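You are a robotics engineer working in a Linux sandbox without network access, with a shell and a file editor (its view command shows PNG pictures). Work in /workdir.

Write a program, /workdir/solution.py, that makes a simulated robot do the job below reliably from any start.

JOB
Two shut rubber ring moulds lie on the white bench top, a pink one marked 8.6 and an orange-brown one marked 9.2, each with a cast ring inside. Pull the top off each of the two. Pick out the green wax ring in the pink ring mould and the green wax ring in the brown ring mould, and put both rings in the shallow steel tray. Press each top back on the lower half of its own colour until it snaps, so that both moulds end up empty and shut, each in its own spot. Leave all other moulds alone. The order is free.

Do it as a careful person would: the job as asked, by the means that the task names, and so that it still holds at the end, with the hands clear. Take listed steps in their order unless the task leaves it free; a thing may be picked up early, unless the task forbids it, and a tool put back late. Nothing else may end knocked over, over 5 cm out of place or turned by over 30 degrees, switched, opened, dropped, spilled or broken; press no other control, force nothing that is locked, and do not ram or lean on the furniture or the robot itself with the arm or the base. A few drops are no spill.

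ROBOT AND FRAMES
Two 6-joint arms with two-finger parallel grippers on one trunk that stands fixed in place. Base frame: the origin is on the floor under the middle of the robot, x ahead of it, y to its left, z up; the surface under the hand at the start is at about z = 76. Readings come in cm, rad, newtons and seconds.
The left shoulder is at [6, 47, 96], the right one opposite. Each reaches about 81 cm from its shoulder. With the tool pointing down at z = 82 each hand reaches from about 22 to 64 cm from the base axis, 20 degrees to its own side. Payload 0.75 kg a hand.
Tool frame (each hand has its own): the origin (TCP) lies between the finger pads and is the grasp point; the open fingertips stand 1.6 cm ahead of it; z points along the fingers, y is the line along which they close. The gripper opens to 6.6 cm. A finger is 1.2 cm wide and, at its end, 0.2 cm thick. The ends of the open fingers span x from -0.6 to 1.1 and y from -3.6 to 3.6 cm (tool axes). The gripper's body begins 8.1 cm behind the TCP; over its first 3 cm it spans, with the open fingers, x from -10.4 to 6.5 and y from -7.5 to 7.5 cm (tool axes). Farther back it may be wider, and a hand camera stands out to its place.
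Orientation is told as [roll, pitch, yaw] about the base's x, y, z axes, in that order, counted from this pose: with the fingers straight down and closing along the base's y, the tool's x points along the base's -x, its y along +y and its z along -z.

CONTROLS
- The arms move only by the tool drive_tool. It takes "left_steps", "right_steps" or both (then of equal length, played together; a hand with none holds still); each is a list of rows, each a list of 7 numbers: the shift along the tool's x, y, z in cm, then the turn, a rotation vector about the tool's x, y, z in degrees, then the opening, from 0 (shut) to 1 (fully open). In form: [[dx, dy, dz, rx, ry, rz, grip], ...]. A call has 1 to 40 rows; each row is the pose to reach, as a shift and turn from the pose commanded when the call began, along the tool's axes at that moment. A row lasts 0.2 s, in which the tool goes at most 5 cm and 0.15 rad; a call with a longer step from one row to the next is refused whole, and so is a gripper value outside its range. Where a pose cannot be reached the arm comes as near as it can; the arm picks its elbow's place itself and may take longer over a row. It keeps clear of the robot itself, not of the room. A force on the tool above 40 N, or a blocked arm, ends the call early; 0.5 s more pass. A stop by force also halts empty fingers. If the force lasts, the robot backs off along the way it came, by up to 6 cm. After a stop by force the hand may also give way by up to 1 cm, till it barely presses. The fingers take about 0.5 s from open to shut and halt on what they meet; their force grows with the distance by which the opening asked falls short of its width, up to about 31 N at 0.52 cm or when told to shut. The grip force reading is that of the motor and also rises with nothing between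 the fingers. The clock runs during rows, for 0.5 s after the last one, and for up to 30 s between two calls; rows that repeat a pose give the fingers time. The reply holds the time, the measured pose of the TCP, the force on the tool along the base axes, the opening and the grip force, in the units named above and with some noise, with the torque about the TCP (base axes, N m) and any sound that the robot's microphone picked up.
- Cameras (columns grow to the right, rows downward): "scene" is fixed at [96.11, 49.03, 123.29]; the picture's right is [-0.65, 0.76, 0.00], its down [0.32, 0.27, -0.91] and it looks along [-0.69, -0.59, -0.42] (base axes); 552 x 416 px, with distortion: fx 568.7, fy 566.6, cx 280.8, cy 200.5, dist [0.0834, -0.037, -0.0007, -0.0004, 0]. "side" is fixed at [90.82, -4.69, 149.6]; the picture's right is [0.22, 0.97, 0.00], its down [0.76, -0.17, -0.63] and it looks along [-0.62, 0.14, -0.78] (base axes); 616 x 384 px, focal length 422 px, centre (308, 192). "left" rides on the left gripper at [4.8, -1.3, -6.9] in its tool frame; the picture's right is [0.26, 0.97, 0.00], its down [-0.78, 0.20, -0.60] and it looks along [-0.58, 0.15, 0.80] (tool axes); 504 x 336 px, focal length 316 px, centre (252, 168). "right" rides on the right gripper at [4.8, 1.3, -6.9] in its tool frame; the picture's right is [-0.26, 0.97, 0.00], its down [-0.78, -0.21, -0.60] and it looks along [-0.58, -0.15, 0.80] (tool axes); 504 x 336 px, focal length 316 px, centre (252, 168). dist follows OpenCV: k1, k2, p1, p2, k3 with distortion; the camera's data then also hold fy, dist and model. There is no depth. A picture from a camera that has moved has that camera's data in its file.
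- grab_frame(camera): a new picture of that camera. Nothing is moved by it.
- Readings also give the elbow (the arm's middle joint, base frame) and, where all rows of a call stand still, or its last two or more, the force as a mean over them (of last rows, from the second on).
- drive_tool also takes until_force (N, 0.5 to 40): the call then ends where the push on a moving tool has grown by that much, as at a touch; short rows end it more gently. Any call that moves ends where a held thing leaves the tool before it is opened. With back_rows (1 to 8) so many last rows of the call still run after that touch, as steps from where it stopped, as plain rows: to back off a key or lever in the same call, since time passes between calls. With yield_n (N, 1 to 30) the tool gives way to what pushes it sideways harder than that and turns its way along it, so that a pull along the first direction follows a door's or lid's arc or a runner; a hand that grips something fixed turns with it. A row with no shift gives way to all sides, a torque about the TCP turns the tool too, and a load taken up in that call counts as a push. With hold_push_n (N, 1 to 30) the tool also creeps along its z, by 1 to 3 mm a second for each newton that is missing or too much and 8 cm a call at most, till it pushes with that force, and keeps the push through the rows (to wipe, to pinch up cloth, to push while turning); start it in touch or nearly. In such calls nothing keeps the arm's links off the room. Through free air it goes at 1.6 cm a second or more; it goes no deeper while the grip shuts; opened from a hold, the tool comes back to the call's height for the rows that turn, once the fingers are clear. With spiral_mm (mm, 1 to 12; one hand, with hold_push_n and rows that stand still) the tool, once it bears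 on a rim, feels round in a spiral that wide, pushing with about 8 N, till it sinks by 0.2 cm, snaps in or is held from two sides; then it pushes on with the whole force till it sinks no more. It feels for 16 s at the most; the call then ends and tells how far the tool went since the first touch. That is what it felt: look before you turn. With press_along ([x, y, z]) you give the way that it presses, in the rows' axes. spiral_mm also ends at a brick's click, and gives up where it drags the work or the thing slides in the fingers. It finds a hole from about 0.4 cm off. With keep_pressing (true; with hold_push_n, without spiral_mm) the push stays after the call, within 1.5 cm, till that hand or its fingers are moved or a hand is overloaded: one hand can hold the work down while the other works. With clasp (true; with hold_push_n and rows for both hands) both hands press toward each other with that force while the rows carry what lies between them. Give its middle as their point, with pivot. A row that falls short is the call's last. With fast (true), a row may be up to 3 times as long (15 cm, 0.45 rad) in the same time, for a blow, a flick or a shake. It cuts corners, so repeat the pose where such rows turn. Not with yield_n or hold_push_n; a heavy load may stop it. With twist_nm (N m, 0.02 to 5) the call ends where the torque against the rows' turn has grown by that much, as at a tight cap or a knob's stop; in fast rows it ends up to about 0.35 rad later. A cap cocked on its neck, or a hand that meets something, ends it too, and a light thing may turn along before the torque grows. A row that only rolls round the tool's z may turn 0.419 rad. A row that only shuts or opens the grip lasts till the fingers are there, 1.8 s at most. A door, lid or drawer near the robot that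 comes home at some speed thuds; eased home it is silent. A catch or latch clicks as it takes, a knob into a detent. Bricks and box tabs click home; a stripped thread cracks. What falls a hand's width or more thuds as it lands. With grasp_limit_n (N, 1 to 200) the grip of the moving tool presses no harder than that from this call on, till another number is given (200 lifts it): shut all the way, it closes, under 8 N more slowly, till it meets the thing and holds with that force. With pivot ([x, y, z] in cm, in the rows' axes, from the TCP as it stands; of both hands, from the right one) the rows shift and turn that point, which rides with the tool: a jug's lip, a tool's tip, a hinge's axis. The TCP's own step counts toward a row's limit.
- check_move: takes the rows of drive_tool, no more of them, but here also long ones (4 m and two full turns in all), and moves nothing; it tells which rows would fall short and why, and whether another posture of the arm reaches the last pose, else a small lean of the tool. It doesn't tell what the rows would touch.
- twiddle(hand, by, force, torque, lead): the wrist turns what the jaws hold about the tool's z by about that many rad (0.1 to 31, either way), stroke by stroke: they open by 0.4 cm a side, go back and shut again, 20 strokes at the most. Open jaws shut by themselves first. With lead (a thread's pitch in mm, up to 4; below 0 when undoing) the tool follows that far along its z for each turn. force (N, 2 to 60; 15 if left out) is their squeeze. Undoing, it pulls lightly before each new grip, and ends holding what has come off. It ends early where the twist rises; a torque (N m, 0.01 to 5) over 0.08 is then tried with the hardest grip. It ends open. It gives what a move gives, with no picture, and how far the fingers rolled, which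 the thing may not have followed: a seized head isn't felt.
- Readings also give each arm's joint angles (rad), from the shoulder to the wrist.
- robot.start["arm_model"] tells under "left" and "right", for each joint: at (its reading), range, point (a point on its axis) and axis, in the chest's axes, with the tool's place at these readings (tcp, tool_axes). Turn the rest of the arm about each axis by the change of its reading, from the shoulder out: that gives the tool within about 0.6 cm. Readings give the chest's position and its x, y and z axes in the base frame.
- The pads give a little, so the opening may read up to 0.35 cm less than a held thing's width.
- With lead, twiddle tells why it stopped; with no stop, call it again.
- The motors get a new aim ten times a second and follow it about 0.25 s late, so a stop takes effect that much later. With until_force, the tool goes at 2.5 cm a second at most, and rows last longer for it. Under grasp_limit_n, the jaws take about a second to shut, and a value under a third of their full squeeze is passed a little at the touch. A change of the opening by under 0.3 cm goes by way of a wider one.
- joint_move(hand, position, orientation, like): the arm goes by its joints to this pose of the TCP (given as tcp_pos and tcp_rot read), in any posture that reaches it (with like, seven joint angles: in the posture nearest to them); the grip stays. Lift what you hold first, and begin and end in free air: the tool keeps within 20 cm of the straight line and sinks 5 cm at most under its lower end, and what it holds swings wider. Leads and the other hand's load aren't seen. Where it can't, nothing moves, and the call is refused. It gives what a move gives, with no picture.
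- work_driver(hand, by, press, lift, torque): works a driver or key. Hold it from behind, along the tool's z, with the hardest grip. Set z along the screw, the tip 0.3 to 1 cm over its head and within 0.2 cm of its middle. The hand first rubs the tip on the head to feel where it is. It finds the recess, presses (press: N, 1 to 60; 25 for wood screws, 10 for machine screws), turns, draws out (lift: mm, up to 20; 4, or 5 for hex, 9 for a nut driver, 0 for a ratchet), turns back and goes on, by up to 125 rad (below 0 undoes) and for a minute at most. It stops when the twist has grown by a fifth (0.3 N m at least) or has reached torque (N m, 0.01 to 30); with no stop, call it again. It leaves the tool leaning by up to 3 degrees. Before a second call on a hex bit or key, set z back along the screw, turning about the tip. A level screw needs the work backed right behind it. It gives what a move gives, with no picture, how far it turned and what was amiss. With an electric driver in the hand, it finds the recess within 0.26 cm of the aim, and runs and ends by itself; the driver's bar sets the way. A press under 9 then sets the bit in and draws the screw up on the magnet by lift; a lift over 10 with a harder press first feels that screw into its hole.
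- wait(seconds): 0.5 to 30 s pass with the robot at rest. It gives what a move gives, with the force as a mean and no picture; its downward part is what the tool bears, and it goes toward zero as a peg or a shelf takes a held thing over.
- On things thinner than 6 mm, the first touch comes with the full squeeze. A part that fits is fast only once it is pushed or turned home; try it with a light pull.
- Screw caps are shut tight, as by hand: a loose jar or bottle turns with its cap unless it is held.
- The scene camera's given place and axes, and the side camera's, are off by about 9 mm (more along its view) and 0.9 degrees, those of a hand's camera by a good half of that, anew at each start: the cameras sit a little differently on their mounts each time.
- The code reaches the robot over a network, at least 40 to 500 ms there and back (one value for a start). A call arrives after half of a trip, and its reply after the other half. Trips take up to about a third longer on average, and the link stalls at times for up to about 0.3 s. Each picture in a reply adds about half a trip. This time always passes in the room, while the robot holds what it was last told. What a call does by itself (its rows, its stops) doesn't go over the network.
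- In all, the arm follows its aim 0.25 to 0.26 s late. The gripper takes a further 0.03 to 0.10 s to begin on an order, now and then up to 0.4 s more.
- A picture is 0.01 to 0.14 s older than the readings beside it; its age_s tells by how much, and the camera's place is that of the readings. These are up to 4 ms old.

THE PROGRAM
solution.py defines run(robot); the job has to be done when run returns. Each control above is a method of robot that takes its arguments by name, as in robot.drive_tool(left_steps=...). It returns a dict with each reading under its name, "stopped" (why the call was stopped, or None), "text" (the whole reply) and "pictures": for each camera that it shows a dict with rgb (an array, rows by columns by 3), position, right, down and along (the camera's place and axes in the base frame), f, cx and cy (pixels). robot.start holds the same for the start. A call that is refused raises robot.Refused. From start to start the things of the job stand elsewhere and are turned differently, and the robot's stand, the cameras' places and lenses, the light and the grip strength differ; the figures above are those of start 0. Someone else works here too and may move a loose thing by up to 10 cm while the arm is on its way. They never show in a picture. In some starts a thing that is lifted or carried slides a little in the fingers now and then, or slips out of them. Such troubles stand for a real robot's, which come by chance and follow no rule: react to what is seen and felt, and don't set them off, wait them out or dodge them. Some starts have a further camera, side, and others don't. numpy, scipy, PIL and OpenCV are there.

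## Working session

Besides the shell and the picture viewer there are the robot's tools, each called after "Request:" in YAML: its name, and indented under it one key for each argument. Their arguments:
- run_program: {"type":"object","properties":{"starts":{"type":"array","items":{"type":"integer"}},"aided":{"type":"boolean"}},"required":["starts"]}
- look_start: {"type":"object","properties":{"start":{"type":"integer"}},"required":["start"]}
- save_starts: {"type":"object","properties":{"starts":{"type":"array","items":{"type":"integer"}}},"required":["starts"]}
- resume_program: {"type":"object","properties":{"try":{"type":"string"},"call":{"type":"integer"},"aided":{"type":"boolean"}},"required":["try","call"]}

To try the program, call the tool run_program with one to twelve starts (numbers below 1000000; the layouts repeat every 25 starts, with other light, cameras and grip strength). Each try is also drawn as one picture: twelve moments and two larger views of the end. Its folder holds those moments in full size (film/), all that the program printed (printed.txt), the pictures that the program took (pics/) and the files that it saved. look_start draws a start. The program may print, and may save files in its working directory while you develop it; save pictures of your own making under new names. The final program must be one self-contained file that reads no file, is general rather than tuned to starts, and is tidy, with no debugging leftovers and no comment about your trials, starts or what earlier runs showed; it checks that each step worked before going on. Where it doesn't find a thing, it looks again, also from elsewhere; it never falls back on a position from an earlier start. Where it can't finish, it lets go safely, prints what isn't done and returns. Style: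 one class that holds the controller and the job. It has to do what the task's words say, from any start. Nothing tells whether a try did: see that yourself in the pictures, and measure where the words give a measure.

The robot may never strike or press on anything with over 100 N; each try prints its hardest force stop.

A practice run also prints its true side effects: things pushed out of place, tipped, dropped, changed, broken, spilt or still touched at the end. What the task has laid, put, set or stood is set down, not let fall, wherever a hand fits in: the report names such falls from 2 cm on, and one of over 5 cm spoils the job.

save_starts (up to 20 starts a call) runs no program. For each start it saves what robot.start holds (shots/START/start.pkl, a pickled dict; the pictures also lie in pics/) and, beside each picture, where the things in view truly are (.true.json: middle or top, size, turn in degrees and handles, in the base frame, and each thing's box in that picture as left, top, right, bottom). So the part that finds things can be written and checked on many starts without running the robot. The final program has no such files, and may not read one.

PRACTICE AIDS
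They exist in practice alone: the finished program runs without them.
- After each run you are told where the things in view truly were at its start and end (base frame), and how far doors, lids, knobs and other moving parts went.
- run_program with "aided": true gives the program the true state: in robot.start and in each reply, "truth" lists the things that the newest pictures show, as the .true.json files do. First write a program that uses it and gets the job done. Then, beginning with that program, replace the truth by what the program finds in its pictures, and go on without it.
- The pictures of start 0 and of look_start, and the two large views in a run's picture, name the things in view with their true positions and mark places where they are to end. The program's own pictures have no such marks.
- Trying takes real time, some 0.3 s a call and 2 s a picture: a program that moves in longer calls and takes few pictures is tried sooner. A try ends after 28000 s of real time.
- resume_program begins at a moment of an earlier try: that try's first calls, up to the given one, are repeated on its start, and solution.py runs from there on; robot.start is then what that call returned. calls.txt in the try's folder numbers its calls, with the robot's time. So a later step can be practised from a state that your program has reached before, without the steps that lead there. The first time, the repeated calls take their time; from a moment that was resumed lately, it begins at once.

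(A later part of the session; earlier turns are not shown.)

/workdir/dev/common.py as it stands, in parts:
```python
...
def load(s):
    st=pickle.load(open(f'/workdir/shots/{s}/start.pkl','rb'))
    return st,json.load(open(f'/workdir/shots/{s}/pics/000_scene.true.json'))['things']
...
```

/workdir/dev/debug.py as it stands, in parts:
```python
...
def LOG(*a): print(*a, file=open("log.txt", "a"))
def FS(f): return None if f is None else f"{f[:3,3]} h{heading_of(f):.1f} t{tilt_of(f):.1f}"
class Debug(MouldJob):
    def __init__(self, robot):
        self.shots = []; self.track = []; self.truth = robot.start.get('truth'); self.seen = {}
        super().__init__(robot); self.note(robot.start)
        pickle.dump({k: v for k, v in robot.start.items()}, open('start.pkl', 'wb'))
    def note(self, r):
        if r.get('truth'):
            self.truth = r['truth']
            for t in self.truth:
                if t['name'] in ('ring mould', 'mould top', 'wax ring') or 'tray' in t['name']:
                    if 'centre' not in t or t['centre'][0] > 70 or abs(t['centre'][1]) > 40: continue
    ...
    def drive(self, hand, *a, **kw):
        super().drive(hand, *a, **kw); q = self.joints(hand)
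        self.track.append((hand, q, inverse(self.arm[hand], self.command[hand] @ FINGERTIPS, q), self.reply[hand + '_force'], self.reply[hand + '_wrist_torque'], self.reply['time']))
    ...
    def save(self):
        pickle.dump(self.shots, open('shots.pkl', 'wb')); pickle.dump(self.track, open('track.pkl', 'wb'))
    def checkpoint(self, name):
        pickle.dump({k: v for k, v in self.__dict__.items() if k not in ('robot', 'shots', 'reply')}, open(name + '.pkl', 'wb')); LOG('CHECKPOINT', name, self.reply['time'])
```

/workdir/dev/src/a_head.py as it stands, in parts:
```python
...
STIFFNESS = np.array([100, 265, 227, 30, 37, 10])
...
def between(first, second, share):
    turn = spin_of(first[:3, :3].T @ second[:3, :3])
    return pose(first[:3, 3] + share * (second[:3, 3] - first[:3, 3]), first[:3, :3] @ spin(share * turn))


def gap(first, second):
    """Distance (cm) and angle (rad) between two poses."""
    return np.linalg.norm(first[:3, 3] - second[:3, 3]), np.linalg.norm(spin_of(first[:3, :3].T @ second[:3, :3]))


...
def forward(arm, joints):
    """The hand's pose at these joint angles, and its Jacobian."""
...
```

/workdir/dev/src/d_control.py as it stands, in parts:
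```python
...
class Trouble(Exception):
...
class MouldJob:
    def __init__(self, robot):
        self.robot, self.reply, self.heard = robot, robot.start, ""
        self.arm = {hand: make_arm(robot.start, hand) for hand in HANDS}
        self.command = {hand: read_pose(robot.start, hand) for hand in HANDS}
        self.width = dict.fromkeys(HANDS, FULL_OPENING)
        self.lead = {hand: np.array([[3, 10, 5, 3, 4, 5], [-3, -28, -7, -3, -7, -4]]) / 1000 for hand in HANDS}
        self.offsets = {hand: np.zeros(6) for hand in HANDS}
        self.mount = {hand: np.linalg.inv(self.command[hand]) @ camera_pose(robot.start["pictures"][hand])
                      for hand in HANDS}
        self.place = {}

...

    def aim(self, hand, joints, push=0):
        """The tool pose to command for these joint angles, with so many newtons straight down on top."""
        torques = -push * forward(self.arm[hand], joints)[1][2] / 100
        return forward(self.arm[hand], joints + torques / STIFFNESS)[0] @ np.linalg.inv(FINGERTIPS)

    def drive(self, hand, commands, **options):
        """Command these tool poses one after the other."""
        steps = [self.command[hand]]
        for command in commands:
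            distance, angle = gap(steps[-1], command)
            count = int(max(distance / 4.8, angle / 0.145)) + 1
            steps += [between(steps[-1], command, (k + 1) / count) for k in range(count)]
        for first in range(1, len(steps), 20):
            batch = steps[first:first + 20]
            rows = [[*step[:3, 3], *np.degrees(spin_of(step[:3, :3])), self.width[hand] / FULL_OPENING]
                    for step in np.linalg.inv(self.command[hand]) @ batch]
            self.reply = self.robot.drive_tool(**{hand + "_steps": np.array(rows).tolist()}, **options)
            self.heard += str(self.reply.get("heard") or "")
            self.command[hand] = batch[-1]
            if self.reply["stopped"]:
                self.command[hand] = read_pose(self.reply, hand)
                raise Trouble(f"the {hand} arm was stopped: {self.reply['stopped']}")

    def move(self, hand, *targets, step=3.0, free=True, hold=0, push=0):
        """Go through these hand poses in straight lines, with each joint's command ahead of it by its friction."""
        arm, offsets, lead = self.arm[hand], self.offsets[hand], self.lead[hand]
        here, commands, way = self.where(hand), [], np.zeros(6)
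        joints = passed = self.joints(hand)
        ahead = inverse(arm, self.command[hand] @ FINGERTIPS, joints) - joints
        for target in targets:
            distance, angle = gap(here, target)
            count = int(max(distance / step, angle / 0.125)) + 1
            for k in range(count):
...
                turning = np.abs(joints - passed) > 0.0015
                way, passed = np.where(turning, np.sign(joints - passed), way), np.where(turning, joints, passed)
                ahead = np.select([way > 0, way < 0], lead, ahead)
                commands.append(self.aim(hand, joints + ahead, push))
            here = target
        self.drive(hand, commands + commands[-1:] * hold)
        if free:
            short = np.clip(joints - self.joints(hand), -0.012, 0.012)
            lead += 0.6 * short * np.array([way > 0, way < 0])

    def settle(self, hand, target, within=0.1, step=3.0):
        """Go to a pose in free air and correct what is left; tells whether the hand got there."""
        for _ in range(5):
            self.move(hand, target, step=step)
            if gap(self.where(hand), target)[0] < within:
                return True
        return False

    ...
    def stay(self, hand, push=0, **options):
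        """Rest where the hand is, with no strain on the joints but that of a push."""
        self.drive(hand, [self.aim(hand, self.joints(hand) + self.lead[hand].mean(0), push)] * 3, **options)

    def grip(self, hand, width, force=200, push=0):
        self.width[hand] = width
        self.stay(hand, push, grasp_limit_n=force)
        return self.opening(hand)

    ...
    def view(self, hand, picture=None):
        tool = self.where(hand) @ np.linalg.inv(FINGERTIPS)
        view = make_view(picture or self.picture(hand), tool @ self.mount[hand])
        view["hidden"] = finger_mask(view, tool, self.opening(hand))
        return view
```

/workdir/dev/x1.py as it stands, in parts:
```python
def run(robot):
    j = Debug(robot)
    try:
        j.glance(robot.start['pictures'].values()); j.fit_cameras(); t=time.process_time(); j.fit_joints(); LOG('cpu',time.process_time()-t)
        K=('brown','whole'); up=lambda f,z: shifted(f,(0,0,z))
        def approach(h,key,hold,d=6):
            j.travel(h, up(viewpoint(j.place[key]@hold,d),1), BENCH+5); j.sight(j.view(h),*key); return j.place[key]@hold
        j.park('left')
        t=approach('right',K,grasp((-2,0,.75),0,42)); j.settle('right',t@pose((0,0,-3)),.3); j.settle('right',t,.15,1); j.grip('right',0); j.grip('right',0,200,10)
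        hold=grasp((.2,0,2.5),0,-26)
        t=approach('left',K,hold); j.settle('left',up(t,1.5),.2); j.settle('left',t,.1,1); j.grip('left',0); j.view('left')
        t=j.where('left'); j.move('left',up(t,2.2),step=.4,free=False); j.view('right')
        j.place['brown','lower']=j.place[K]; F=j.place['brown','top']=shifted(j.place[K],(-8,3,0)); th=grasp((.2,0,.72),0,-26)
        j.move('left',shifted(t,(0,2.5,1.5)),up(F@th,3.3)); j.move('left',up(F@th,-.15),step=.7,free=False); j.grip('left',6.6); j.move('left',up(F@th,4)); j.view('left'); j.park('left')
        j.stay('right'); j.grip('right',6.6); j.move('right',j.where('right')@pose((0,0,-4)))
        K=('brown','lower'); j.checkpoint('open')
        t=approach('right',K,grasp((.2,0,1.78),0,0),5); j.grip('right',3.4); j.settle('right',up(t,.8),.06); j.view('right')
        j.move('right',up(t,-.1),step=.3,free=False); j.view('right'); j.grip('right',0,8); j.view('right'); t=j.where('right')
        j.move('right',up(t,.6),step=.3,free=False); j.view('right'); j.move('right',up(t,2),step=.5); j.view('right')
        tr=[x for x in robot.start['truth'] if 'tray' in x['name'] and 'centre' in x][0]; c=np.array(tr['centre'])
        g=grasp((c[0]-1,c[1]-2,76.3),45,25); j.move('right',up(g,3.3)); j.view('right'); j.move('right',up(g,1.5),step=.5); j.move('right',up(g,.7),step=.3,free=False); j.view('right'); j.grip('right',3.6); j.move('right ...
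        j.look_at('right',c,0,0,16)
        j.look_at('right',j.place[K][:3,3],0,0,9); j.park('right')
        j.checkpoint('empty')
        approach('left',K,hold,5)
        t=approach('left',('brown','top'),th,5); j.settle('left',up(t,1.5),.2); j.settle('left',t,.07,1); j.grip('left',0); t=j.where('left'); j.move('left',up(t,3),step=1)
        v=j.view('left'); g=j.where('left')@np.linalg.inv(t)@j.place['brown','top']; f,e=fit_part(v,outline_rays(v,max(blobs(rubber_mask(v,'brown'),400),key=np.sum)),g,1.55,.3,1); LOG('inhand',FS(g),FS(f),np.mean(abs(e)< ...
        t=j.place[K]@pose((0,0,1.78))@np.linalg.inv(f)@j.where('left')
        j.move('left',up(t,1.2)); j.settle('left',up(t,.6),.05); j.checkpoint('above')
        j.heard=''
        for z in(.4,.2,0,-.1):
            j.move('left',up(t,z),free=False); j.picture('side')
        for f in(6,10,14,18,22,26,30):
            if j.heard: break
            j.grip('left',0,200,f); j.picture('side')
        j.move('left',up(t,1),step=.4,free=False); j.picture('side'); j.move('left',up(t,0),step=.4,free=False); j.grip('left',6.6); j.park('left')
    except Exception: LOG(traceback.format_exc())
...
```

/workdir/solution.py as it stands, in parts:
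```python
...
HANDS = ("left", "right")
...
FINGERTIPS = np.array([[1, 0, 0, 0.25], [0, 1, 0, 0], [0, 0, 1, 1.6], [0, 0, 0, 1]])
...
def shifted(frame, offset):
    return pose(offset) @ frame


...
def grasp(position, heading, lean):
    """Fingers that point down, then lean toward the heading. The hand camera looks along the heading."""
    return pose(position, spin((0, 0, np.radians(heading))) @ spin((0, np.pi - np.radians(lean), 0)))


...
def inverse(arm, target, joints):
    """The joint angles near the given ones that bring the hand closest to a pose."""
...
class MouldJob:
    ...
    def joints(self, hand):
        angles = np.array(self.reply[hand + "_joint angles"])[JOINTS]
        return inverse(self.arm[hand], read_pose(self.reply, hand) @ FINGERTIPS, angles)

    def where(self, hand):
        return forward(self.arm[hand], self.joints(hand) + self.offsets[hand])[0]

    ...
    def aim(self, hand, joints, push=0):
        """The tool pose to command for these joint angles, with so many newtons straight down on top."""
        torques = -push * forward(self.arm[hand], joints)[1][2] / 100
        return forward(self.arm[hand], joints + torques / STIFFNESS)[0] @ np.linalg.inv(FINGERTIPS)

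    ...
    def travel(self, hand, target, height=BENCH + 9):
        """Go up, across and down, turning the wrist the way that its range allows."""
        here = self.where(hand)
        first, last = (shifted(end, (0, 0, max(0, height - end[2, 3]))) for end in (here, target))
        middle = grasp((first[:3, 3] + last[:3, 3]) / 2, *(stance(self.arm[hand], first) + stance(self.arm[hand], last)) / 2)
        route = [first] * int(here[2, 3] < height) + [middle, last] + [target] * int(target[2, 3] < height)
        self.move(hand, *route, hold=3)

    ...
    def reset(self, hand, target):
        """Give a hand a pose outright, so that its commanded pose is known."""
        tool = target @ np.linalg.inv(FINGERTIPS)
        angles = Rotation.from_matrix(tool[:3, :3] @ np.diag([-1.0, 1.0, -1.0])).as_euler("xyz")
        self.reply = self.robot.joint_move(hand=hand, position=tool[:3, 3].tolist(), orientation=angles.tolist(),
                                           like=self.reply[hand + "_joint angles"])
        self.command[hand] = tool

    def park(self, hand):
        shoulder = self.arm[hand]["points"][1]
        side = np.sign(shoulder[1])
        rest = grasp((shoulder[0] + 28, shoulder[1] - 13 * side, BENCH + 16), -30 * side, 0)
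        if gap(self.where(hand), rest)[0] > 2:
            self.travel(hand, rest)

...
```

View /workdir/view/s.png

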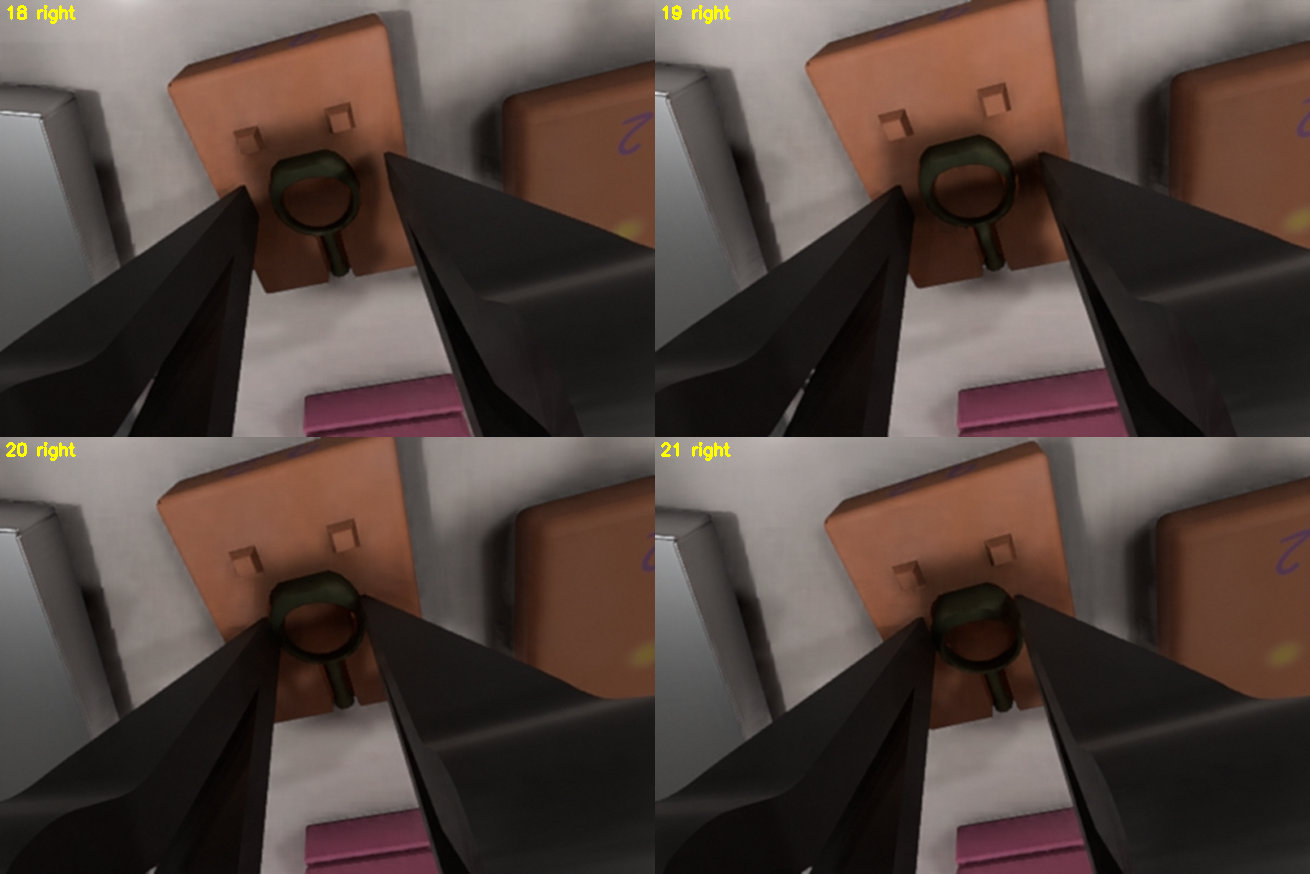

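```bash
cd /workdir && cat > dev/x2.py <<'E'
def run(robot):
    j = Debug(robot)
    try:
        for h in HANDS: j.reset(h, shifted(j.where(h),(0,0,1))); j.park(h)
        for h,sg in (('left',1),('right',-1)):
            arm=j.arm[h]
            for P,hd,ln in (((38,22,84),-30,0),((40,12,82),0,0),((40,0,82),-90,0),((40,0,82),-90,20)):
                T=grasp((P[0],P[1]*sg,P[2]),hd*sg,ln); j.travel(h,T); q=inverse(arm,T,j.joints(h)); L=[]
                W=np.array([.03,.07,-.08,.06,.06,.06])
                for d in (1,-1,1,-1):
                    j.drive(h,[j.aim(h,q-d*W*k) for k in(.5,1,1,.75,.5,.25,.1,0,0)]); L.append((q-j.joints(h))*1000)
                LOG('DB',h,P,ln,*[l.round().astype(int).tolist() for l in L])
                # anti-backlash approach
                way=np.sign(inverse(arm,shifted(T,(0,0,-1)),q)-q); B=np.array([.015,.06,.04,.035,.035,.03])*way; C=T.copy(); E=[]
                for k in range(4):
                    qc=inverse(arm,C,q); j.drive(h,[j.aim(h,qc-B*k) for k in(1,1,.5,.2,.1,0,0)]); w=j.where(h); E.append(w[:3,3]-T[:3,3])
                    if k<3: C=T@np.linalg.inv(w)@C
                j.drive(h,[shifted(C,(0,0,-z))@np.linalg.inv(FINGERTIPS) for z in(.2,.4,.6,.8,.8)]); E.append(j.where(h)[:3,3]-T[:3,3]+(0,0,.8))
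                LOG('AB',*[(e*100).round().astype(int).tolist() for e in E])
            j.park(h)
    except Exception: LOG(traceback.format_exc())
    finally: j.save()
E
cat dev/src/*.py dev/debug.py dev/x2.py > solution.py
```

```text
(no output)
```

Request:
run_program:
  starts: [0,9,7]
  aided: true

```text
start 0: the program ran to its end; ended at 198 s after 88 calls; force stops 0; side effects: none; picture: runs/013_start0/film.png
truly, at the start (base frame, cm): ring mould middle [40.0, 14.0, 77.0], turned -90.0 degrees; steel ring tray top [56.7, -0.2, 76.3], turned 174.0 degrees; ring mould middle [40.0, 0.0, 77.0], turned 0.0 degrees; mould top middle [40.0, 0.0, 78.5], turned 0.0 degrees; mould top middle [40.0, 14.0, 78.5], turned -90.0 degrees; bench scale tare button middle [53.4, -22.5, 77.9], slid to -0.0 (shut 0.0, open 0.2); talc tin lid middle [54.5, 20.0, 77.8], turned -90.0 degrees; steel ring tray middle [56.7, -0.2, 76.8], turned 174.0 degrees; talc tin middle [54.5, 20.0, 77.1], turned -90.0 degrees; bench scale middle [62.0, -17.0, 76.9], turned -90.0 degrees; rubber stamp middle [54.0, -34.0, 79.6], turned -84.0 degrees; wax offcut middle [65.2, 9.7, 76.4], turned -50.0 degrees; wax offcut middle [68.1, 22.9, 76.7], turned -80.0 degrees
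truly, at the end (base frame, cm): ring mould middle [40.0, 14.0, 77.0], turned -90.0 degrees; steel ring tray top [56.7, -0.2, 76.3], turned 174.0 degrees; ring mould middle [41.7, 0.2, 77.0], turned 4.0 degrees; rubber stamp middle [54.0, -34.0, 79.6], turned -84.0 degrees; mould top middle [40.0, 14.0, 78.5], turned -90.0 degrees; bench scale tare button middle [53.4, -22.5, 77.9], slid to -0.0 (shut 0.0, open 0.2); talc tin lid middle [54.5, 20.0, 77.8], turned -90.0 degrees; talc tin middle [54.5, 20.0, 77.1], turned -90.0 degrees; ink pad middle [57.0, -48.0, 76.8], turned -90.0 degrees; bench scale middle [62.0, -17.0, 76.9], turned -90.0 degrees; mould top middle [41.7, 0.2, 78.5], turned 4.0 degrees; batch card middle [69.0, -36.0, 76.0], its own corners [[64.4, -29.7, 76.0], [65.1, -42.7, 76.0], [73.6, -42.3, 76.0], [72.9, -29.3, 76.0]], 100% lying open; talc pouch middle [32.4, 70.4, 77.8]; wax offcut middle [68.1, 22.9, 76.7], turned -80.0 degrees; scrap wax tub middle [70.0, 21.0, 78.7], turned -95.0 degrees; wax offcut middle [70.2, 18.9, 76.7], turned -120.0 degrees
truly, parts that move: bench scale tare button slides from 0 (shut) to 2 (open) mm: -0 at the start, -0 to -0 on the way, -0 at the end

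start 9: the program ran to its end; ended at 204 s after 88 calls; force stops 0; side effects: none; picture: runs/013_start9/film.png
truly, at the start (base frame, cm): ring mould middle [40.0, 9.0, 77.0], turned -90.0 degrees; steel ring tray top [53.2, 0.5, 76.3], turned -5.0 degrees; ring mould middle [40.0, -5.0, 77.0], turned 0.0 degrees; power switch middle [49.5, 42.2, 96.4], turned to 90.0 degrees (shut 0.0, open 90.0); mould top middle [40.0, 9.0, 78.5], turned -90.0 degrees; mould top middle [40.0, -5.0, 78.5], turned 0.0 degrees; talc tin lid middle [54.5, 15.0, 77.8], turned -90.0 degrees; zero key middle [54.3, 46.3, 96.3], slid to -0.0 (shut 0.0, open 0.2); talc tin middle [54.5, 15.0, 77.1], turned -90.0 degrees; steel ring tray middle [53.2, 0.5, 76.8], turned -5.0 degrees; third program key middle [57.8, 51.1, 93.6], slid to -0.0 (shut 0.0, open 0.2); wax offcut middle [68.1, 17.9, 76.7], turned -80.0 degrees; scrap wax tub middle [70.0, 16.0, 78.7], turned -95.0 degrees; bench scale tare button middle [53.4, -27.5, 77.9], slid to -0.0 (shut 0.0, open 0.2); wax offcut middle [65.2, 4.7, 76.4], turned -50.0 degrees; wax offcut middle [70.2, 13.9, 76.7], turned -120.0 degrees
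truly, at the end (base frame, cm): ring mould middle [40.0, 9.1, 77.0], turned -90.0 degrees; steel ring tray top [53.2, 0.5, 76.3], turned -5.0 degrees; ring mould middle [40.0, -5.0, 77.0], turned 0.0 degrees; power switch middle [49.5, 42.2, 96.4], turned to 90.0 degrees (shut 0.0, open 90.0); zero key middle [54.3, 46.3, 96.3], slid to -0.0 (shut 0.0, open 0.2); rubber stamp middle [54.0, -39.0, 79.6], turned -84.0 degrees; bench scale tare button middle [53.4, -27.5, 77.9], slid to -0.0 (shut 0.0, open 0.2); third program key middle [57.8, 51.1, 93.6], slid to -0.0 (shut 0.0, open 0.2); mould top middle [40.0, 9.1, 78.5], turned -90.0 degrees; talc tin lid middle [54.5, 15.0, 77.8], turned -90.0 degrees; talc tin middle [54.5, 15.0, 77.1], turned -90.0 degrees; ink pad middle [57.0, -53.0, 76.8], turned -90.0 degrees; mould top middle [40.0, -5.0, 78.5], turned 0.0 degrees; bench scale middle [62.0, -22.0, 76.9], turned -90.0 degrees; talc pouch middle [32.4, 65.4, 77.8]; batch card middle [69.0, -41.0, 76.0], its own corners [[64.4, -34.7, 76.0], [65.1, -47.7, 76.0], [73.6, -47.3, 76.0], [72.9, -34.3, 76.0]], 100% lying open
truly, parts that move: power switch turns from 0 (shut) to 90 (open) degrees: 90 at the start, 90 to 90 on the way, 90 at the end; zero key slides from 0 (shut) to 2 (open) mm: -0 at the start, -0 to -0 on the way, -0 at the end; third program key slides from 0 (shut) to 2 (open) mm: -0 at the start, -0 to -0 on the way, -0 at the end; bench scale tare button slides from 0 (shut) to 2 (open) mm: -0 at the start, -0 to -0 on the way, -0 at the end

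start 7: the program ran to its end; ended at 201 s after 88 calls; force stops 0; side effects: none; picture: runs/013_start7/film.png
truly, at the start (base frame, cm): ring mould middle [40.0, 14.0, 77.0], turned -90.0 degrees; wax ring middle [41.1, 14.0, 77.6], turned -90.0 degrees; steel ring tray top [52.7, 2.9, 76.3], turned 68.0 degrees; ring mould middle [40.0, 0.0, 77.0], turned 0.0 degrees; mould top middle [40.0, 14.0, 78.5], turned -90.0 degrees; talc tin lid middle [54.5, 20.0, 77.8], turned -90.0 degrees; mould top middle [40.0, 0.0, 78.5], turned 0.0 degrees; talc tin middle [54.5, 20.0, 77.1], turned -90.0 degrees; steel ring tray middle [52.7, 2.9, 76.8], turned 68.0 degrees; bench scale tare button middle [53.4, -22.5, 77.9], slid to -0.0 (shut 0.0, open 0.2); wax offcut middle [65.2, 9.7, 76.4], turned -50.0 degrees; wax offcut middle [68.1, 22.9, 76.7], turned -80.0 degrees; scrap wax tub middle [70.0, 21.0, 78.7], turned -95.0 degrees; wax offcut middle [70.2, 18.9, 76.7], turned -120.0 degrees; bench scale middle [62.0, -17.0, 76.9], turned -90.0 degrees; rubber stamp middle [54.0, -34.0, 79.6], turned -84.0 degrees
truly, at the end (base frame, cm): ring mould middle [40.0, 14.0, 77.0], turned -90.0 degrees; wax ring middle [41.1, 14.0, 77.6], turned -90.0 degrees; steel ring tray top [53.2, 2.7, 76.3], turned 72.0 degrees; ring mould middle [42.8, 0.7, 77.0], turned 9.0 degrees; rubber stamp middle [54.0, -34.0, 79.6], turned -84.0 degrees; mould top middle [40.0, 14.0, 78.5], turned -90.0 degrees; bench scale tare button middle [53.4, -22.5, 77.9], slid to -0.0 (shut 0.0, open 0.2); talc tin lid middle [54.5, 20.0, 77.8], turned -90.0 degrees; talc tin middle [54.5, 20.0, 77.1], turned -90.0 degrees; ink pad middle [57.0, -48.0, 76.8], turned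 -90.0 degrees; bench scale middle [62.0, -17.0, 76.9], turned -90.0 degrees; mould top middle [42.8, 0.7, 78.5], turned 9.0 degrees; batch card middle [69.0, -36.0, 76.0], its own corners [[64.4, -29.7, 76.0], [65.1, -42.7, 76.0], [73.6, -42.3, 76.0], [72.9, -29.3, 76.0]], 100% lying open; talc pouch middle [32.4, 70.4, 77.8]; wax offcut middle [68.1, 22.9, 76.7], turned -80.0 degrees; steel ring tray middle [53.2, 2.7, 76.8], turned 72.0 degrees
truly, parts that move: bench scale tare button slides from 0 (shut) to 2 (open) mm: -0 at the start, -0 to -0 on the way, -0 at the end
```

```bash
cd /workdir && grep -h -E '^(DB|AB|Trace)' runs/013*/log.txt | tr -d ','
```

```text
DB left (38 22 84) 0 [0 -3 -14 3 6 -2] [-1 -33 -3 -3 -4 -3] [2 -2 -15 3 4 -1] [0 -41 5 -5 -7 1]
AB [15 1 -24] [-13 20 30] [6 -2 -7] [-8 5 1] [-2 -3 -10]
DB left (40 12 82) 0 [3 -8 -8 9 1 1] [-2 -45 1 -1 -3 -1] [3 -2 -18 4 3 3] [-4 -46 2 2 -6 -6]
AB [-14 1 -23] [-4 7 5] [-11 -11 2] [12 7 -13] [15 6 -20]
DB left (40 0 82) 0 [3 -9 -8 1 3 7] [-5 -54 23 -3 -18 -4] [2 -3 -17 7 6 2] [-7 -41 -4 -7 2 1]
AB [16 33 -37] [-10 -6 -27] [21 11 5] [-17 10 -8] [-20 -2 2]
DB left (40 0 82) 20 [3 -6 -17 1 6 3] [-2 -47 8 -2 -11 1] [3 -3 -19 6 8 2] [-6 -44 2 0 -5 -3]
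AB [-27 -5 -37] [13 11 -6] [-3 6 4] [-11 -3 -4] [-13 0 0]
DB right (38 22 84) 0 [3 -4 -15 1 8 8] [-5 -41 4 1 -9 -5] [2 0 -14 1 1 -1] [-3 -43 3 -3 -7 -1]
AB [4 -14 -1] [3 4 10] [-11 18 3] [13 -14 -18] [10 -13 -14]
DB right (40 12 82) 0 [2 -3 -15 2 6 1] [-3 -54 11 -2 -10 -5] [3 -5 -10 4 -1 1] [-1 -44 -1 -4 -5 0]
AB [-7 8 -9] [7 -5 -18] [-5 19 19] [-7 -19 -18] [-11 -24 -7]
DB right (40 0 82) 0 [3 -4 -21 0 5 3] [-2 -49 3 -3 -3 1] [2 -5 -18 4 6 4] [-4 -53 13 -3 -10 -3]
AB [-16 -16 -59] [-18 14 11] [8 2 11] [2 -1 -18] [-2 -14 -19]
DB right (40 0 82) 20 [5 -3 -21 -2 8 10] [-1 -52 1 -6 -7 3] [5 -8 -9 6 -1 3] [-3 -55 6 -1 -9 -6]
AB [-23 9 -35] [-5 -8 5] [2 -9 -14] [-2 -10 -20] [-2 -21 -14]
DB left (38 22 84) 0 [3 -3 -9 5 3 4] [-3 -38 -3 -3 2 -1] [2 -4 -10 6 1 -4] [-2 -41 -1 -4 0 -1]
AB [-4 16 -3] [5 4 -2] [4 2 -9] [-5 -14 -11] [-1 -18 4]
DB left (40 12 82) 0 [4 -4 -17 1 10 3] [-2 -49 6 1 -7 -4] [2 -2 -14 3 3 -1] [-2 -48 3 -2 -3 -3]
AB [-19 5 -19] [9 -4 -7] [-8 1 3] [5 -2 -1] [4 4 -9]
DB left (40 0 82) 0 [2 0 -24 3 13 4] [-8 -39 -11 -6 7 2] [4 -14 2 1 -7 4] [-8 -41 -6 -5 3 -2]
AB [-1 22 -50] [-4 -6 0] [-2 5 -1] [-2 5 8] [-5 3 4]
DB left (40 0 82) 20 [2 -8 -10 7 2 0] [-13 -42 10 -3 -8 -1] [4 -6 -14 2 3 3] [-12 -40 8 -1 -9 -1]
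AB [9 28 -47] [10 -4 4] [-11 -1 -3] [5 2 10] [-9 3 9]
DB right (38 22 84) 0 [0 -3 -15 3 6 0] [-1 -41 3 -1 -2 -4] [2 -4 -13 3 5 2] [0 -41 4 -3 -4 -2]
AB [3 0 -7] [-9 5 3] [8 -4 -6] [-11 8 6] [-6 -1 -1]
DB right (40 12 82) 0 [2 -1 -21 4 9 2] [-1 -47 4 -2 -5 -2] [2 -6 -13 2 7 3] [-2 -48 5 -3 -5 -5]
AB [4 -18 -28] [0 -3 3] [-11 3 -4] [8 2 4] [13 7 10]
DB right (40 0 82) 0 [3 -8 -15 0 3 6] [-1 -47 1 -5 -1 -1] [2 2 -31 5 14 1] [-1 -49 7 -5 -7 0]
AB [-6 -30 -69] [-5 -12 -7] [-1 4 -5] [6 9 19] [10 20 35]
DB right (40 0 82) 20 [3 -7 -12 4 -3 1] [-5 -48 7 -3 -9 -1] [3 -8 -14 1 8 5] [-4 -49 10 -3 -10 -2]
AB [16 -16 -32] [-21 -19 -30] [10 9 23] [5 7 -2] [-6 6 -5]
DB left (38 22 84) 0 [2 -1 -20 2 11 3] [-4 -36 -5 -2 1 -4] [0 0 -16 4 4 2] [-2 -37 -2 -5 -1 -3]
AB [-17 -1 -11] [31 30 2] [-6 -10 -3] [3 -4 1] [3 -9 9]
DB left (40 12 82) 0 [4 -8 -8 -2 2 5] [-2 -50 5 -6 -5 -4] [2 -5 -11 5 4 4] [0 -45 -4 -5 1 3]
AB [17 33 -42] [-2 1 24] [-9 -11 -6] [-10 -9 -2] [-9 -13 1]
DB left (40 0 82) 0 [1 -12 -6 7 0 1] [-4 -54 0 -1 -3 -5] [4 -15 -1 4 -1 1] [-2 -52 -4 -6 0 -1]
AB [-25 8 -45] [-1 -4 11] [-14 -3 -38] [21 5 18] [15 15 25]
DB left (40 0 82) 20 [2 -4 -18 5 5 0] [-2 -52 4 2 -9 -8] [2 -7 -11 2 -1 1] [-2 -51 -3 -1 -2 1]
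AB [-15 10 -38] [-7 -1 1] [9 -7 -12] [1 -12 7] [-7 -2 12]
DB right (38 22 84) 0 [3 -5 -6 3 0 4] [2 -39 2 -5 -7 -1] [2 0 -17 1 10 5] [-2 -39 4 -5 -8 -2]
AB [-22 -11 -19] [2 -3 3] [10 6 11] [-12 -3 -7] [-3 -2 -13]
DB right (40 12 82) 0 [4 -7 -12 2 6 9] [0 -47 4 -4 -6 -2] [2 -4 -16 1 9 1] [0 -48 4 -8 -8 0]
AB [-12 -28 -21] [3 5 -18] [14 -4 -5] [-8 9 28] [-19 7 17]
DB right (40 0 82) 0 [1 -11 -2 5 -6 1] [-1 -59 9 -6 -9 -1] [1 -9 -8 4 0 1] [-2 -59 9 -5 -11 -4]
AB [-29 -10 -67] [16 -8 -17] [-9 10 34] [-7 -12 -20] [-1 -15 14]
DB right (40 0 82) 20 [2 -7 -10 6 0 0] [-2 -52 5 4 -9 -7] [1 -6 -15 5 6 2] [-4 -52 2 1 -4 -7]
AB [6 -24 -45] [-4 -10 7] [10 -9 -4] [-24 20 -10] [-26 24 3]
```

```bash
cd /workdir && python3 - <<'E'
p='dev/src/d_control.py'; s=open(p).read()
a=s.index('    def move(self'); b=s.index('    def settle(self')
s=s[:a]+'''    def move(self, hand, *targets, step=3.0, hold=0, push=0):
        """Go through these hand poses in straight lines."""
        arm, offsets = self.arm[hand], self.offsets[hand]
        here, commands, ways = self.where(hand), [], np.zeros(6)
        joints = passed = self.joints(hand)
        for target in targets:
            distance, angle = gap(here, target)
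            count = int(max(distance / step, angle / 0.125)) + 1
            for k in range(count):
                waypoint = between(here, target, (k + 1) / count)
                joints = inverse(arm, waypoint, joints + offsets) - offsets
                if gap(forward(arm, joints + offsets)[0], waypoint)[0] > 0.3:
                    raise Trouble(f"the {hand} arm cannot reach {waypoint[:3, 3].round()}")
                turning = np.abs(joints - passed) > LEAST_TURN
                ways, passed = np.where(turning, np.sign(joints - passed), ways), np.where(turning, joints, passed)
                commands.append(self.aim(hand, joints, ways, push))
            here = target
        self.drive(hand, commands + commands[-1:] * hold)

'''+s[b:]
a=s.index('    def aim(self'); b=s.index('    def drive(self')
s=s[:a]+'''    def aim(self, hand, joints, ways=0, push=0):
        """The tool pose to command for these joint angles.

        It makes up for the sag and for the friction of joints that turn these ways, and adds a downward push (N)."""
        arm = self.arm[hand]
        lever = -forward(arm, joints)[1][2] / 100
        ahead = (ways * (FRICTION[0] + FRICTION[1] * lever) - SAG[0] - SAG[1] * lever) / 1000 + push * lever / STIFFNESS
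        return forward(arm, joints + ahead)[0] @ np.linalg.inv(FINGERTIPS)

'''+s[b:]
s=s.replace("self.joints(hand) + self.lead[hand].mean(0), push)","self.joints(hand), push=push)")
s=s.replace("        self.lead = {hand: np.array([[3, 10, 5, 3, 4, 5], [-3, -28, -7, -3, -7, -4]]) / 1000 for hand in HANDS}\n","")
s=s.replace("hold=3)","hold=2)")
open(p,'w').write(s)
p='dev/src/a_head.py'; s=open(p).read()
s=s.replace('BENCH =','''FRICTION = np.array([[2.5, 3, 8, 3, 4.5, 2.5], [0, 36, 0, 0, 0, 0]])
SAG = np.array([[0, 5, 5, 0, 0, 0], [0, 42, 0, 0, 0, 0]])
LEAST_TURN = np.array([1, 1.5, 3, 3, 3, 3]) / 1000
BENCH =''',1)
open(p,'w').write(s)
p='dev/debug.py'; s=open(p).read()
s=s.replace('''class Debug(MouldJob):
    def __init__(self, robot):
''','''class Counting:
    def __init__(self, robot): self._r = robot; self.n = 0; self.start = robot.start; self.Refused = robot.Refused
    def __getattr__(self, k):
        f = getattr(self._r, k)
        def call(**kw): self.n += 1; return f(**kw)
        return call
def resume(robot, path):
    j = Debug.__new__(Debug); j.__dict__.update(pickle.load(open(path, 'rb'))); j.robot = Counting(robot); j.shots = []
    if 'left_tcp_pos' in robot.start: j.reply = robot.start
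    return j
class Debug(MouldJob):
    def __init__(self, robot):
        robot = Counting(robot)
''').replace("('robot', 'shots', 'reply')","('robot', 'shots')").replace("name, self.reply['time'])","name, self.reply['time'], 'call', self.robot.n)")
open(p,'w').write(s)
p='dev/x1.py'; s=open(p).read()
s=s.replace(",free=False","").replace("j.grip('right',0,8)","j.grip('right',0,15,8)").replace("j.settle('right',up(t,.8),.06); j.view('right')","j.settle('right',up(t,.8),.15); j.t=t; j.checkpoint('ring')").replace(".07,1)",".15,1)").replace("up(t,.6),.05)","up(t,.6),.1); j.t=t").replace("t,.1,1)","t,.15,1)")
open(p,'w').write(s)
E
cat dev/src/*.py dev/debug.py dev/x1.py > solution.py
```

```text
(no output)
```

Request:
run_program:
  starts: [13]
  aided: true

```text
start 13: the program ran to its end; ended at 153 s after 113 calls; force stops 0; side effects: none; picture: runs/014_start13/film.png
truly, at the start (base frame, cm): ring mould middle [40.0, 14.0, 77.0], turned -90.0 degrees; steel ring tray top [53.2, 2.3, 76.3], turned 71.0 degrees; ring mould middle [40.0, 0.0, 77.0], turned 0.0 degrees; talc tin lid middle [54.5, 20.0, 77.8], turned -90.0 degrees; talc tin middle [54.5, 20.0, 77.1], turned -90.0 degrees; mould top middle [40.0, 14.0, 78.5], turned -90.0 degrees; mould top middle [40.0, 0.0, 78.5], turned 0.0 degrees; scrap wax tub middle [70.0, 21.0, 78.7], turned -95.0 degrees; wax offcut middle [72.3, 23.3, 76.7], turned 80.0 degrees; wax offcut middle [65.2, 9.7, 76.4], turned -50.0 degrees; steel ring tray middle [53.2, 2.3, 76.8], turned 71.0 degrees; bench scale tare button middle [53.4, -22.5, 77.9], slid to -0.0 (shut 0.0, open 0.2); mould top middle [64.4, 63.7, 78.6], turned -79.0 degrees; ring mould middle [64.4, 63.7, 77.0], turned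 -79.0 degrees; talc pouch middle [32.4, 70.4, 77.8]
truly, at the end (base frame, cm): ring mould middle [40.0, 14.0, 77.0], turned -90.0 degrees; steel ring tray top [53.2, 2.3, 76.3], turned 71.0 degrees; ring mould middle [39.6, 0.1, 77.0], turned 0.0 degrees; wax ring middle [53.3, 1.7, 76.7], turned -45.0 degrees; rubber stamp middle [54.0, -34.0, 79.6], turned -84.0 degrees; mould top middle [40.0, 14.0, 78.5], turned -90.0 degrees; bench scale tare button middle [53.4, -22.5, 77.9], slid to -0.0 (shut 0.0, open 0.2); talc tin lid middle [54.5, 20.0, 77.8], turned -90.0 degrees; talc tin middle [54.5, 20.0, 77.1], turned -90.0 degrees; ink pad middle [57.0, -48.0, 76.8], turned -90.0 degrees; bench scale middle [62.0, -17.0, 76.9], turned -90.0 degrees; mould top middle [39.6, 0.1, 78.5], turned 0.0 degrees; batch card middle [69.0, -36.0, 76.0], its own corners [[64.4, -29.7, 76.0], [65.1, -42.7, 76.0], [73.6, -42.3, 76.0], [72.9, -29.3, 76.0]], 100% lying open; talc pouch middle [32.4, 70.4, 77.8]; steel ring tray middle [53.2, 2.3, 76.8], turned 71.0 degrees; scrap wax tub middle [70.0, 21.0, 78.7], turned -95.0 degrees
truly, parts that move: bench scale tare button slides from 0 (shut) to 2 (open) mm: -0 at the start, -0 to -0 on the way, -0 at the end
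```

```bash
cd /workdir && sed -n '/^cpu/,$p' runs/014*/log.txt | tr -s ' ' | sed 's/F\[[^]]*\]//' | cut -c1-200
```

```text
cpu 1.4723050309999999
54.8 travel right [39.8 -7.88 79.58] [89. 42.] err [ 0.04 -0.15 -0.12] 0.4  o 6.61 
 picture 12 right
 sight brown whole [39.93 -0.18 75.99] h88.7 t0.2
56.1 settle right [39.83 -4.18 78.98] [89. 42.] err [-0.01 -0.03 0.01] 0.3  o 6.61 
57.9 settle right [39.89 -2.18 76.75] [89. 42.] err [0.13 0.05 0.05] 0.3  o 6.61 
59.1 grip right (0,) -> 4.98 gf 32.9 at [40.03 -2.06 76.84] pop
 T ring mould [40.1, 0.0, 77.0] yaw 1.0 tilt 0 z [76.0, 78.0]
 T mould top [40.1, 0.0, 78.5] yaw 1.0 tilt 0 z [77.7, 79.3]
60.4 grip right (0, 200, 10) -> 4.98 gf 32.7 at [40.03 -2.09 76.82] 
 T ring mould [40.1, 0.0, 77.0] yaw 1.0 tilt 0 z [76.0, 78.1]
65.1 travel left [39.91 -0.39 85.44] [ 89. -26.] err [ 0.08 0.01 -0.05] 0.4  o 6.61 
 T ring mould [40.1, -0.1, 77.0] yaw 1.0 tilt 0 z [76.0, 78.1]
 T mould top [40.1, -0.1, 78.5] yaw 1.0 tilt 0 z [77.7, 79.3]
 picture 13 left
 sight brown whole [40.11 -0.24 75.86] h90.1 t0.0
66.5 settle left [40.1 -0.04 79.86] [ 90. -26.] err [0.15 0.08 0.03] 0.3  o 6.61 
67.6 settle left [40.1 -0.04 78.36] [ 90. -26.] err [ 0.08 0.05 -0.08] 0.3  o 6.61 
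68.9 grip left (0,) -> 4.94 gf 32.9 at [40.07 -0.03 78.24] snap
 T mould top [40.1, -0.1, 78.5] yaw 1.0 tilt 0 z [77.8, 79.3]
 picture 14 left
71.1 left [40.07 -0.03 80.44] [ 90. -26.] err [-0.49 0.35 -1.97] 1.8  o 4.94 pop 
 T ring mould [39.6, 0.2, 77.0] yaw 2.0 tilt 0 z [76.0, 78.1]
 T mould top [39.6, 0.2, 78.8] yaw 1.0 tilt 3 z [77.8, 79.7]
 T mould top [39.7, 0.2, 79.2] yaw 1.0 tilt 3 z [78.3, 80.2]
 picture 15 right
72.8 left [32.1 2.96 79.88] [ 90. -26.] err [ 0.16 -0.03 0.12] 0.2  o 4.94 
 T ring mould [39.7, 0.1, 77.0] yaw 2.0 tilt 0 z [76.0, 78.1]
 T mould top [32.2, 2.8, 80.3] yaw 1.0 tilt 1 z [79.4, 81.1]
74.7 left [32.1 2.96 76.43] [ 90. -26.] err [-0.03 -0.05 0.18] 0.3  o 4.94 
 T ring mould [39.7, 0.1, 77.0] yaw 1.0 tilt 0 z [76.0, 78.1]
 T mould top [32.1, 2.8, 76.9] yaw 0.0 tilt 1 z [76.0, 77.7]
76.0 grip left (6.6,) -> 6.55 gf 0.0 at [32.02 3.01 76.52] 
 T mould top [32.1, 2.8, 76.8] yaw 1.0 tilt 0 z [76.0, 77.5]
77.1 left [32.1 2.96 80.58] [ 90. -26.] err [ 0.07 -0.19 0.17] 0.2  o 6.55 
 T wax ring [39.7, 1.2, 77.6] yaw 1.0 tilt 4 z [76.9, 78.3]
 picture 16 left
83.1 park/travel left [34.03 33.99 92. ] [-30. 0.] err [ 0.1 -0.07 0.11] 0.2  o 6.55 
 T ring mould [39.7, 0.0, 77.0] yaw 1.0 tilt 0 z [76.0, 78.1]
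 T wax ring [39.7, 1.1, 77.6] yaw 1.0 tilt 4 z [76.9, 78.3]
85.7 grip right (6.6,) -> 6.56 gf 0.1 at [39.6 -2.07 76.87] 
 T ring mould [39.7, 0.0, 77.0] yaw 2.0 tilt 0 z [76.0, 78.0]
86.8 right [39.56 -4.71 79.87] [90. 41.] err [ 0.09 -0.05 0.28] 0.2  o 6.56 
CHECKPOINT open 86.8 call 54
89.3 travel right [40.11 -2.53 82.94] [90. -0.] err [-0. -0.05 -0.1 ] 0.2  o 6.56 
 picture 17 right
 sight brown lower [39.64 -0.14 76.08] h90.7 t0.0
90.9 grip right (3.4,) -> 3.35 gf 0.0 at [40.09 -2.61 82.9 ] 
92.0 settle right [39.64 0.06 78.66] [91. 0.] err [ 0.04 -0.14 -0.14] 0.1  o 3.35 
92.8 settle right [39.64 0.06 78.66] [91. 0.] err [-0.01 -0.1 -0.14] 0.2  o 3.35 
93.7 settle right [39.64 0.06 78.66] [91. 0.] err [ 0.04 -0.03 -0.14] 0.1  o 3.35 
CHECKPOINT ring 93.7 call 60
95.0 right [39.64 0.06 77.76] [91. 0.] err [ 0.1 -0.07 0. ] 0.2  o 3.35 
 picture 18 right
96.6 grip right (0, 15, 8) -> 2.22 gf 11.6 at [39.67 -0.1 77.76] 
 T ring mould [39.8, 0.0, 77.0] yaw -1.0 tilt 0 z [76.0, 78.0]
 T wax ring [39.8, 1.1, 77.7] yaw 1.0 tilt 4 z [77.0, 78.4]
 picture 19 right
98.0 right [39.67 -0.1 78.36] [91. -0.] err [0.07 0.14 0.29] 0.1  o 2.2 
 T ring mould [39.7, 0.0, 77.0] yaw 0.0 tilt 0 z [76.0, 78.0]
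 T wax ring [39.9, 1.3, 78.5] yaw 1.0 tilt 4 z [77.9, 79.2]
 T wax ring [39.9, 1.3, 78.7] yaw 1.0 tilt 4 z [78.0, 79.4]
 picture 20 right
99.5 right [39.67 -0.1 79.76] [91. -0.] err [-0.06 -0.01 -0.01] 0.1  o 2.2 
 T wax ring [39.8, 1.1, 79.6] yaw 1.0 tilt 4 z [78.9, 80.3]
 picture 21 right
102.1 right [52.2 0.3 79.6] [45. 25.] err [-0.03 -0.19 -0.14] 0.4  o 2.2 
 T wax ring [53.0, 1.2, 79.7] yaw -44.0 tilt 21 z [78.4, 80.9]
 T wax ring [53.1, 1.2, 79.7] yaw -44.0 tilt 21 z [78.4, 80.9]
 picture 22 right
103.9 right [52.2 0.3 77.8] [45. 25.] err [-0.07 -0.09 -0.19] 0.1  o 2.2 
 T wax ring [52.9, 1.3, 77.9] yaw -45.0 tilt 21 z [76.6, 79.1]
105.2 right [52.2 0.3 77. ] [45. 25.] err [0.05 0.06 0.27] 0.2  o 2.2 
 T wax ring [53.1, 1.4, 77.5] yaw -45.0 tilt 20 z [76.3, 78.7]
 T wax ring [53.1, 1.5, 77.5] yaw -45.0 tilt 19 z [76.3, 78.7]
 picture 23 right
106.7 grip right (3.6,) -> 3.62 gf 0.1 at [52.21 0.34 77.05] 
 T wax ring [53.3, 1.7, 76.7] yaw -45.0 tilt 4 z [76.0, 77.4]
107.8 right [52.2 0.3 80.3] [45. 25.] err [-0.03 0.17 0.38] 0.3  o 3.62 
109.1 grip right (6.6,) -> 6.59 gf 0.0 at [52.16 0.45 80.72] 
111.2 look_at/travel right [46.1 -5.12 88.96] [46. 10.] err [ 0.04 -0. 0.1 ] 0.3  o 6.59 
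 picture 24 right
113.3 look_at/travel right [37.02 -3.79 83.82] [54. 0.] err [-0.09 -0.13 -0.16] 0.4  o 6.59 
 picture 25 right
117.3 park/travel right [ 34.01 -34.01 92. ] [30. 0.] err [-0.14 0.06 0.06] 0.3  o 6.59 
CHECKPOINT empty 117.3 call 81
122.0 travel left [39.64 -0.3 84.54] [ 91. -26.] err [-0.01 0.01 -0.17] 0.3  o 6.55 
 picture 26 left
 sight brown lower [39.7 -0.2 75.98] h89.2 t0.0
124.2 travel left [32.1 2.6 82.54] [ 90. -26.] err [-0.01 -0.09 0.35] 0.2  o 6.55 
 picture 27 left
 sight brown top [32.1 2.65 75.92] h89.6 t0.0
125.5 settle left [32.1 2.85 78.14] [ 90. -26.] err [-0.17 0.01 0.19] 0.3  o 6.55 
126.5 settle left [32.1 2.85 78.14] [ 90. -26.] err [-0.11 -0.01 0.05] 0.2  o 6.55 
127.5 settle left [32.1 2.85 76.64] [ 90. -26.] err [-0.03 -0.05 0.1 ] 0.3  o 6.55 
129.3 grip left (0,) -> 4.91 gf 33.0 at [32.12 2.78 76.73] 
 T mould top [32.1, 2.8, 76.8] yaw 0.0 tilt 0 z [76.0, 77.6]
130.8 left [32.12 2.78 79.73] [ 89. -26.] err [-0.03 0.05 0.02] 0.4  o 4.91 
 T mould top [32.1, 2.8, 79.8] yaw 0.0 tilt 1 z [79.0, 80.6]
 picture 28 left
inhand [32.07 2.7 78.93] h89.4 t0.3 [32.09 2.72 78.89] h89.3 t0.0 0.9776536312849162
132.4 left [39.69 -0.09 79.82] [ 89. -26.] err [-0.15 0.22 -0.06] 0.3  o 4.91 
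 T mould top [39.6, 0.2, 79.8] yaw 0.0 tilt 1 z [79.0, 80.6]
133.3 settle left [39.69 -0.09 79.22] [ 89. -26.] err [-0.07 0.06 0.03] 0.4  o 4.91 
 T mould top [39.7, 0.0, 79.3] yaw 0.0 tilt 1 z [78.5, 80.1]
134.3 settle left [39.69 -0.09 79.22] [ 89. -26.] err [-0.03 -0.04 0.09] 0.2  o 4.91 
 T mould top [39.7, -0.1, 79.4] yaw 0.0 tilt 0 z [78.6, 80.2]
135.1 settle left [39.69 -0.09 79.22] [ 89. -26.] err [ 0.01 -0.05 0.1 ] 0.1  o 4.91 
 T mould top [39.8, -0.1, 79.4] yaw 0.0 tilt 1 z [78.6, 80.2]
136.0 settle left [39.69 -0.09 79.22] [ 89. -26.] err [ 0.02 -0.05 0.11] 0.1  o 4.91 
136.9 settle left [39.69 -0.09 79.22] [ 89. -26.] err [ 0.02 -0.05 0.11] 0.1  o 4.91 
CHECKPOINT above 136.9 call 97
137.8 left [39.69 -0.09 79.02] [ 89. -26.] err [ 0.01 0.07 -0.07] 0.4  o 4.91 
 T mould top [39.8, 0.0, 79.0] yaw 0.0 tilt 1 z [78.2, 79.8]
 T mould top [39.8, 0.1, 79.0] yaw 0.0 tilt 1 z [78.2, 79.8]
 picture 29 side
138.9 left [39.69 -0.09 78.82] [ 89. -26.] err [-0.01 0.14 -0.14] 0.5  o 4.91 
 T ring mould [39.7, 0.1, 77.0] yaw 0.0 tilt 0 z [76.0, 78.0]
 T mould top [39.7, 0.1, 78.7] yaw 0.0 tilt 1 z [77.9, 79.6]
 picture 30 side
140.1 left [39.69 -0.09 78.62] [ 89. -26.] err [ 0.02 0.08 -0.01] 0.4  o 4.91 
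 T mould top [39.8, 0.0, 78.7] yaw 0.0 tilt 1 z [77.8, 79.5]
 picture 31 side
141.2 left [39.69 -0.09 78.52] [ 89. -26.] err [0.02 0.05 0.09] 0.3  o 4.91 
 picture 32 side
142.7 grip left (0, 200, 6) -> 4.91 gf 33.3 at [39.67 0.01 78.49] snap
 T ring mould [39.7, 0.1, 77.0] yaw 0.0 tilt 1 z [76.0, 78.1]
 T mould top [39.7, 0.1, 78.5] yaw 0.0 tilt 1 z [77.7, 79.4]
 picture 33 side
144.3 left [39.69 -0.09 79.62] [ 89. -26.] err [-0.14 0.14 -0.21] 0.6  o 4.91 
 T ring mould [39.6, 0.1, 78.0] yaw 0.0 tilt 0 z [76.9, 79.0]
 T mould top [39.6, 0.1, 79.5] yaw 0.0 tilt 0 z [78.7, 80.3]
 T ring mould [39.6, 0.1, 78.0] yaw 0.0 tilt 0 z [77.0, 79.0]
 picture 34 side
145.8 left [39.69 -0.09 78.62] [ 89. -26.] err [-0.1 0.13 -0.14] 0.7  o 4.91 
 T ring mould [39.6, 0.1, 77.0] yaw 0.0 tilt 0 z [76.0, 78.1]
 T mould top [39.6, 0.1, 78.5] yaw 0.0 tilt 0 z [77.8, 79.3]
147.1 grip left (6.6,) -> 6.59 gf 0.0 at [39.64 0.07 78.45] 
 T ring mould [39.6, 0.1, 77.0] yaw 0.0 tilt 0 z [76.0, 78.0]
153.1 park/travel left [34.03 33.99 92. ] [-30. 0.] err [-0.03 0.02 0.03] 0.2  o 6.59 
```

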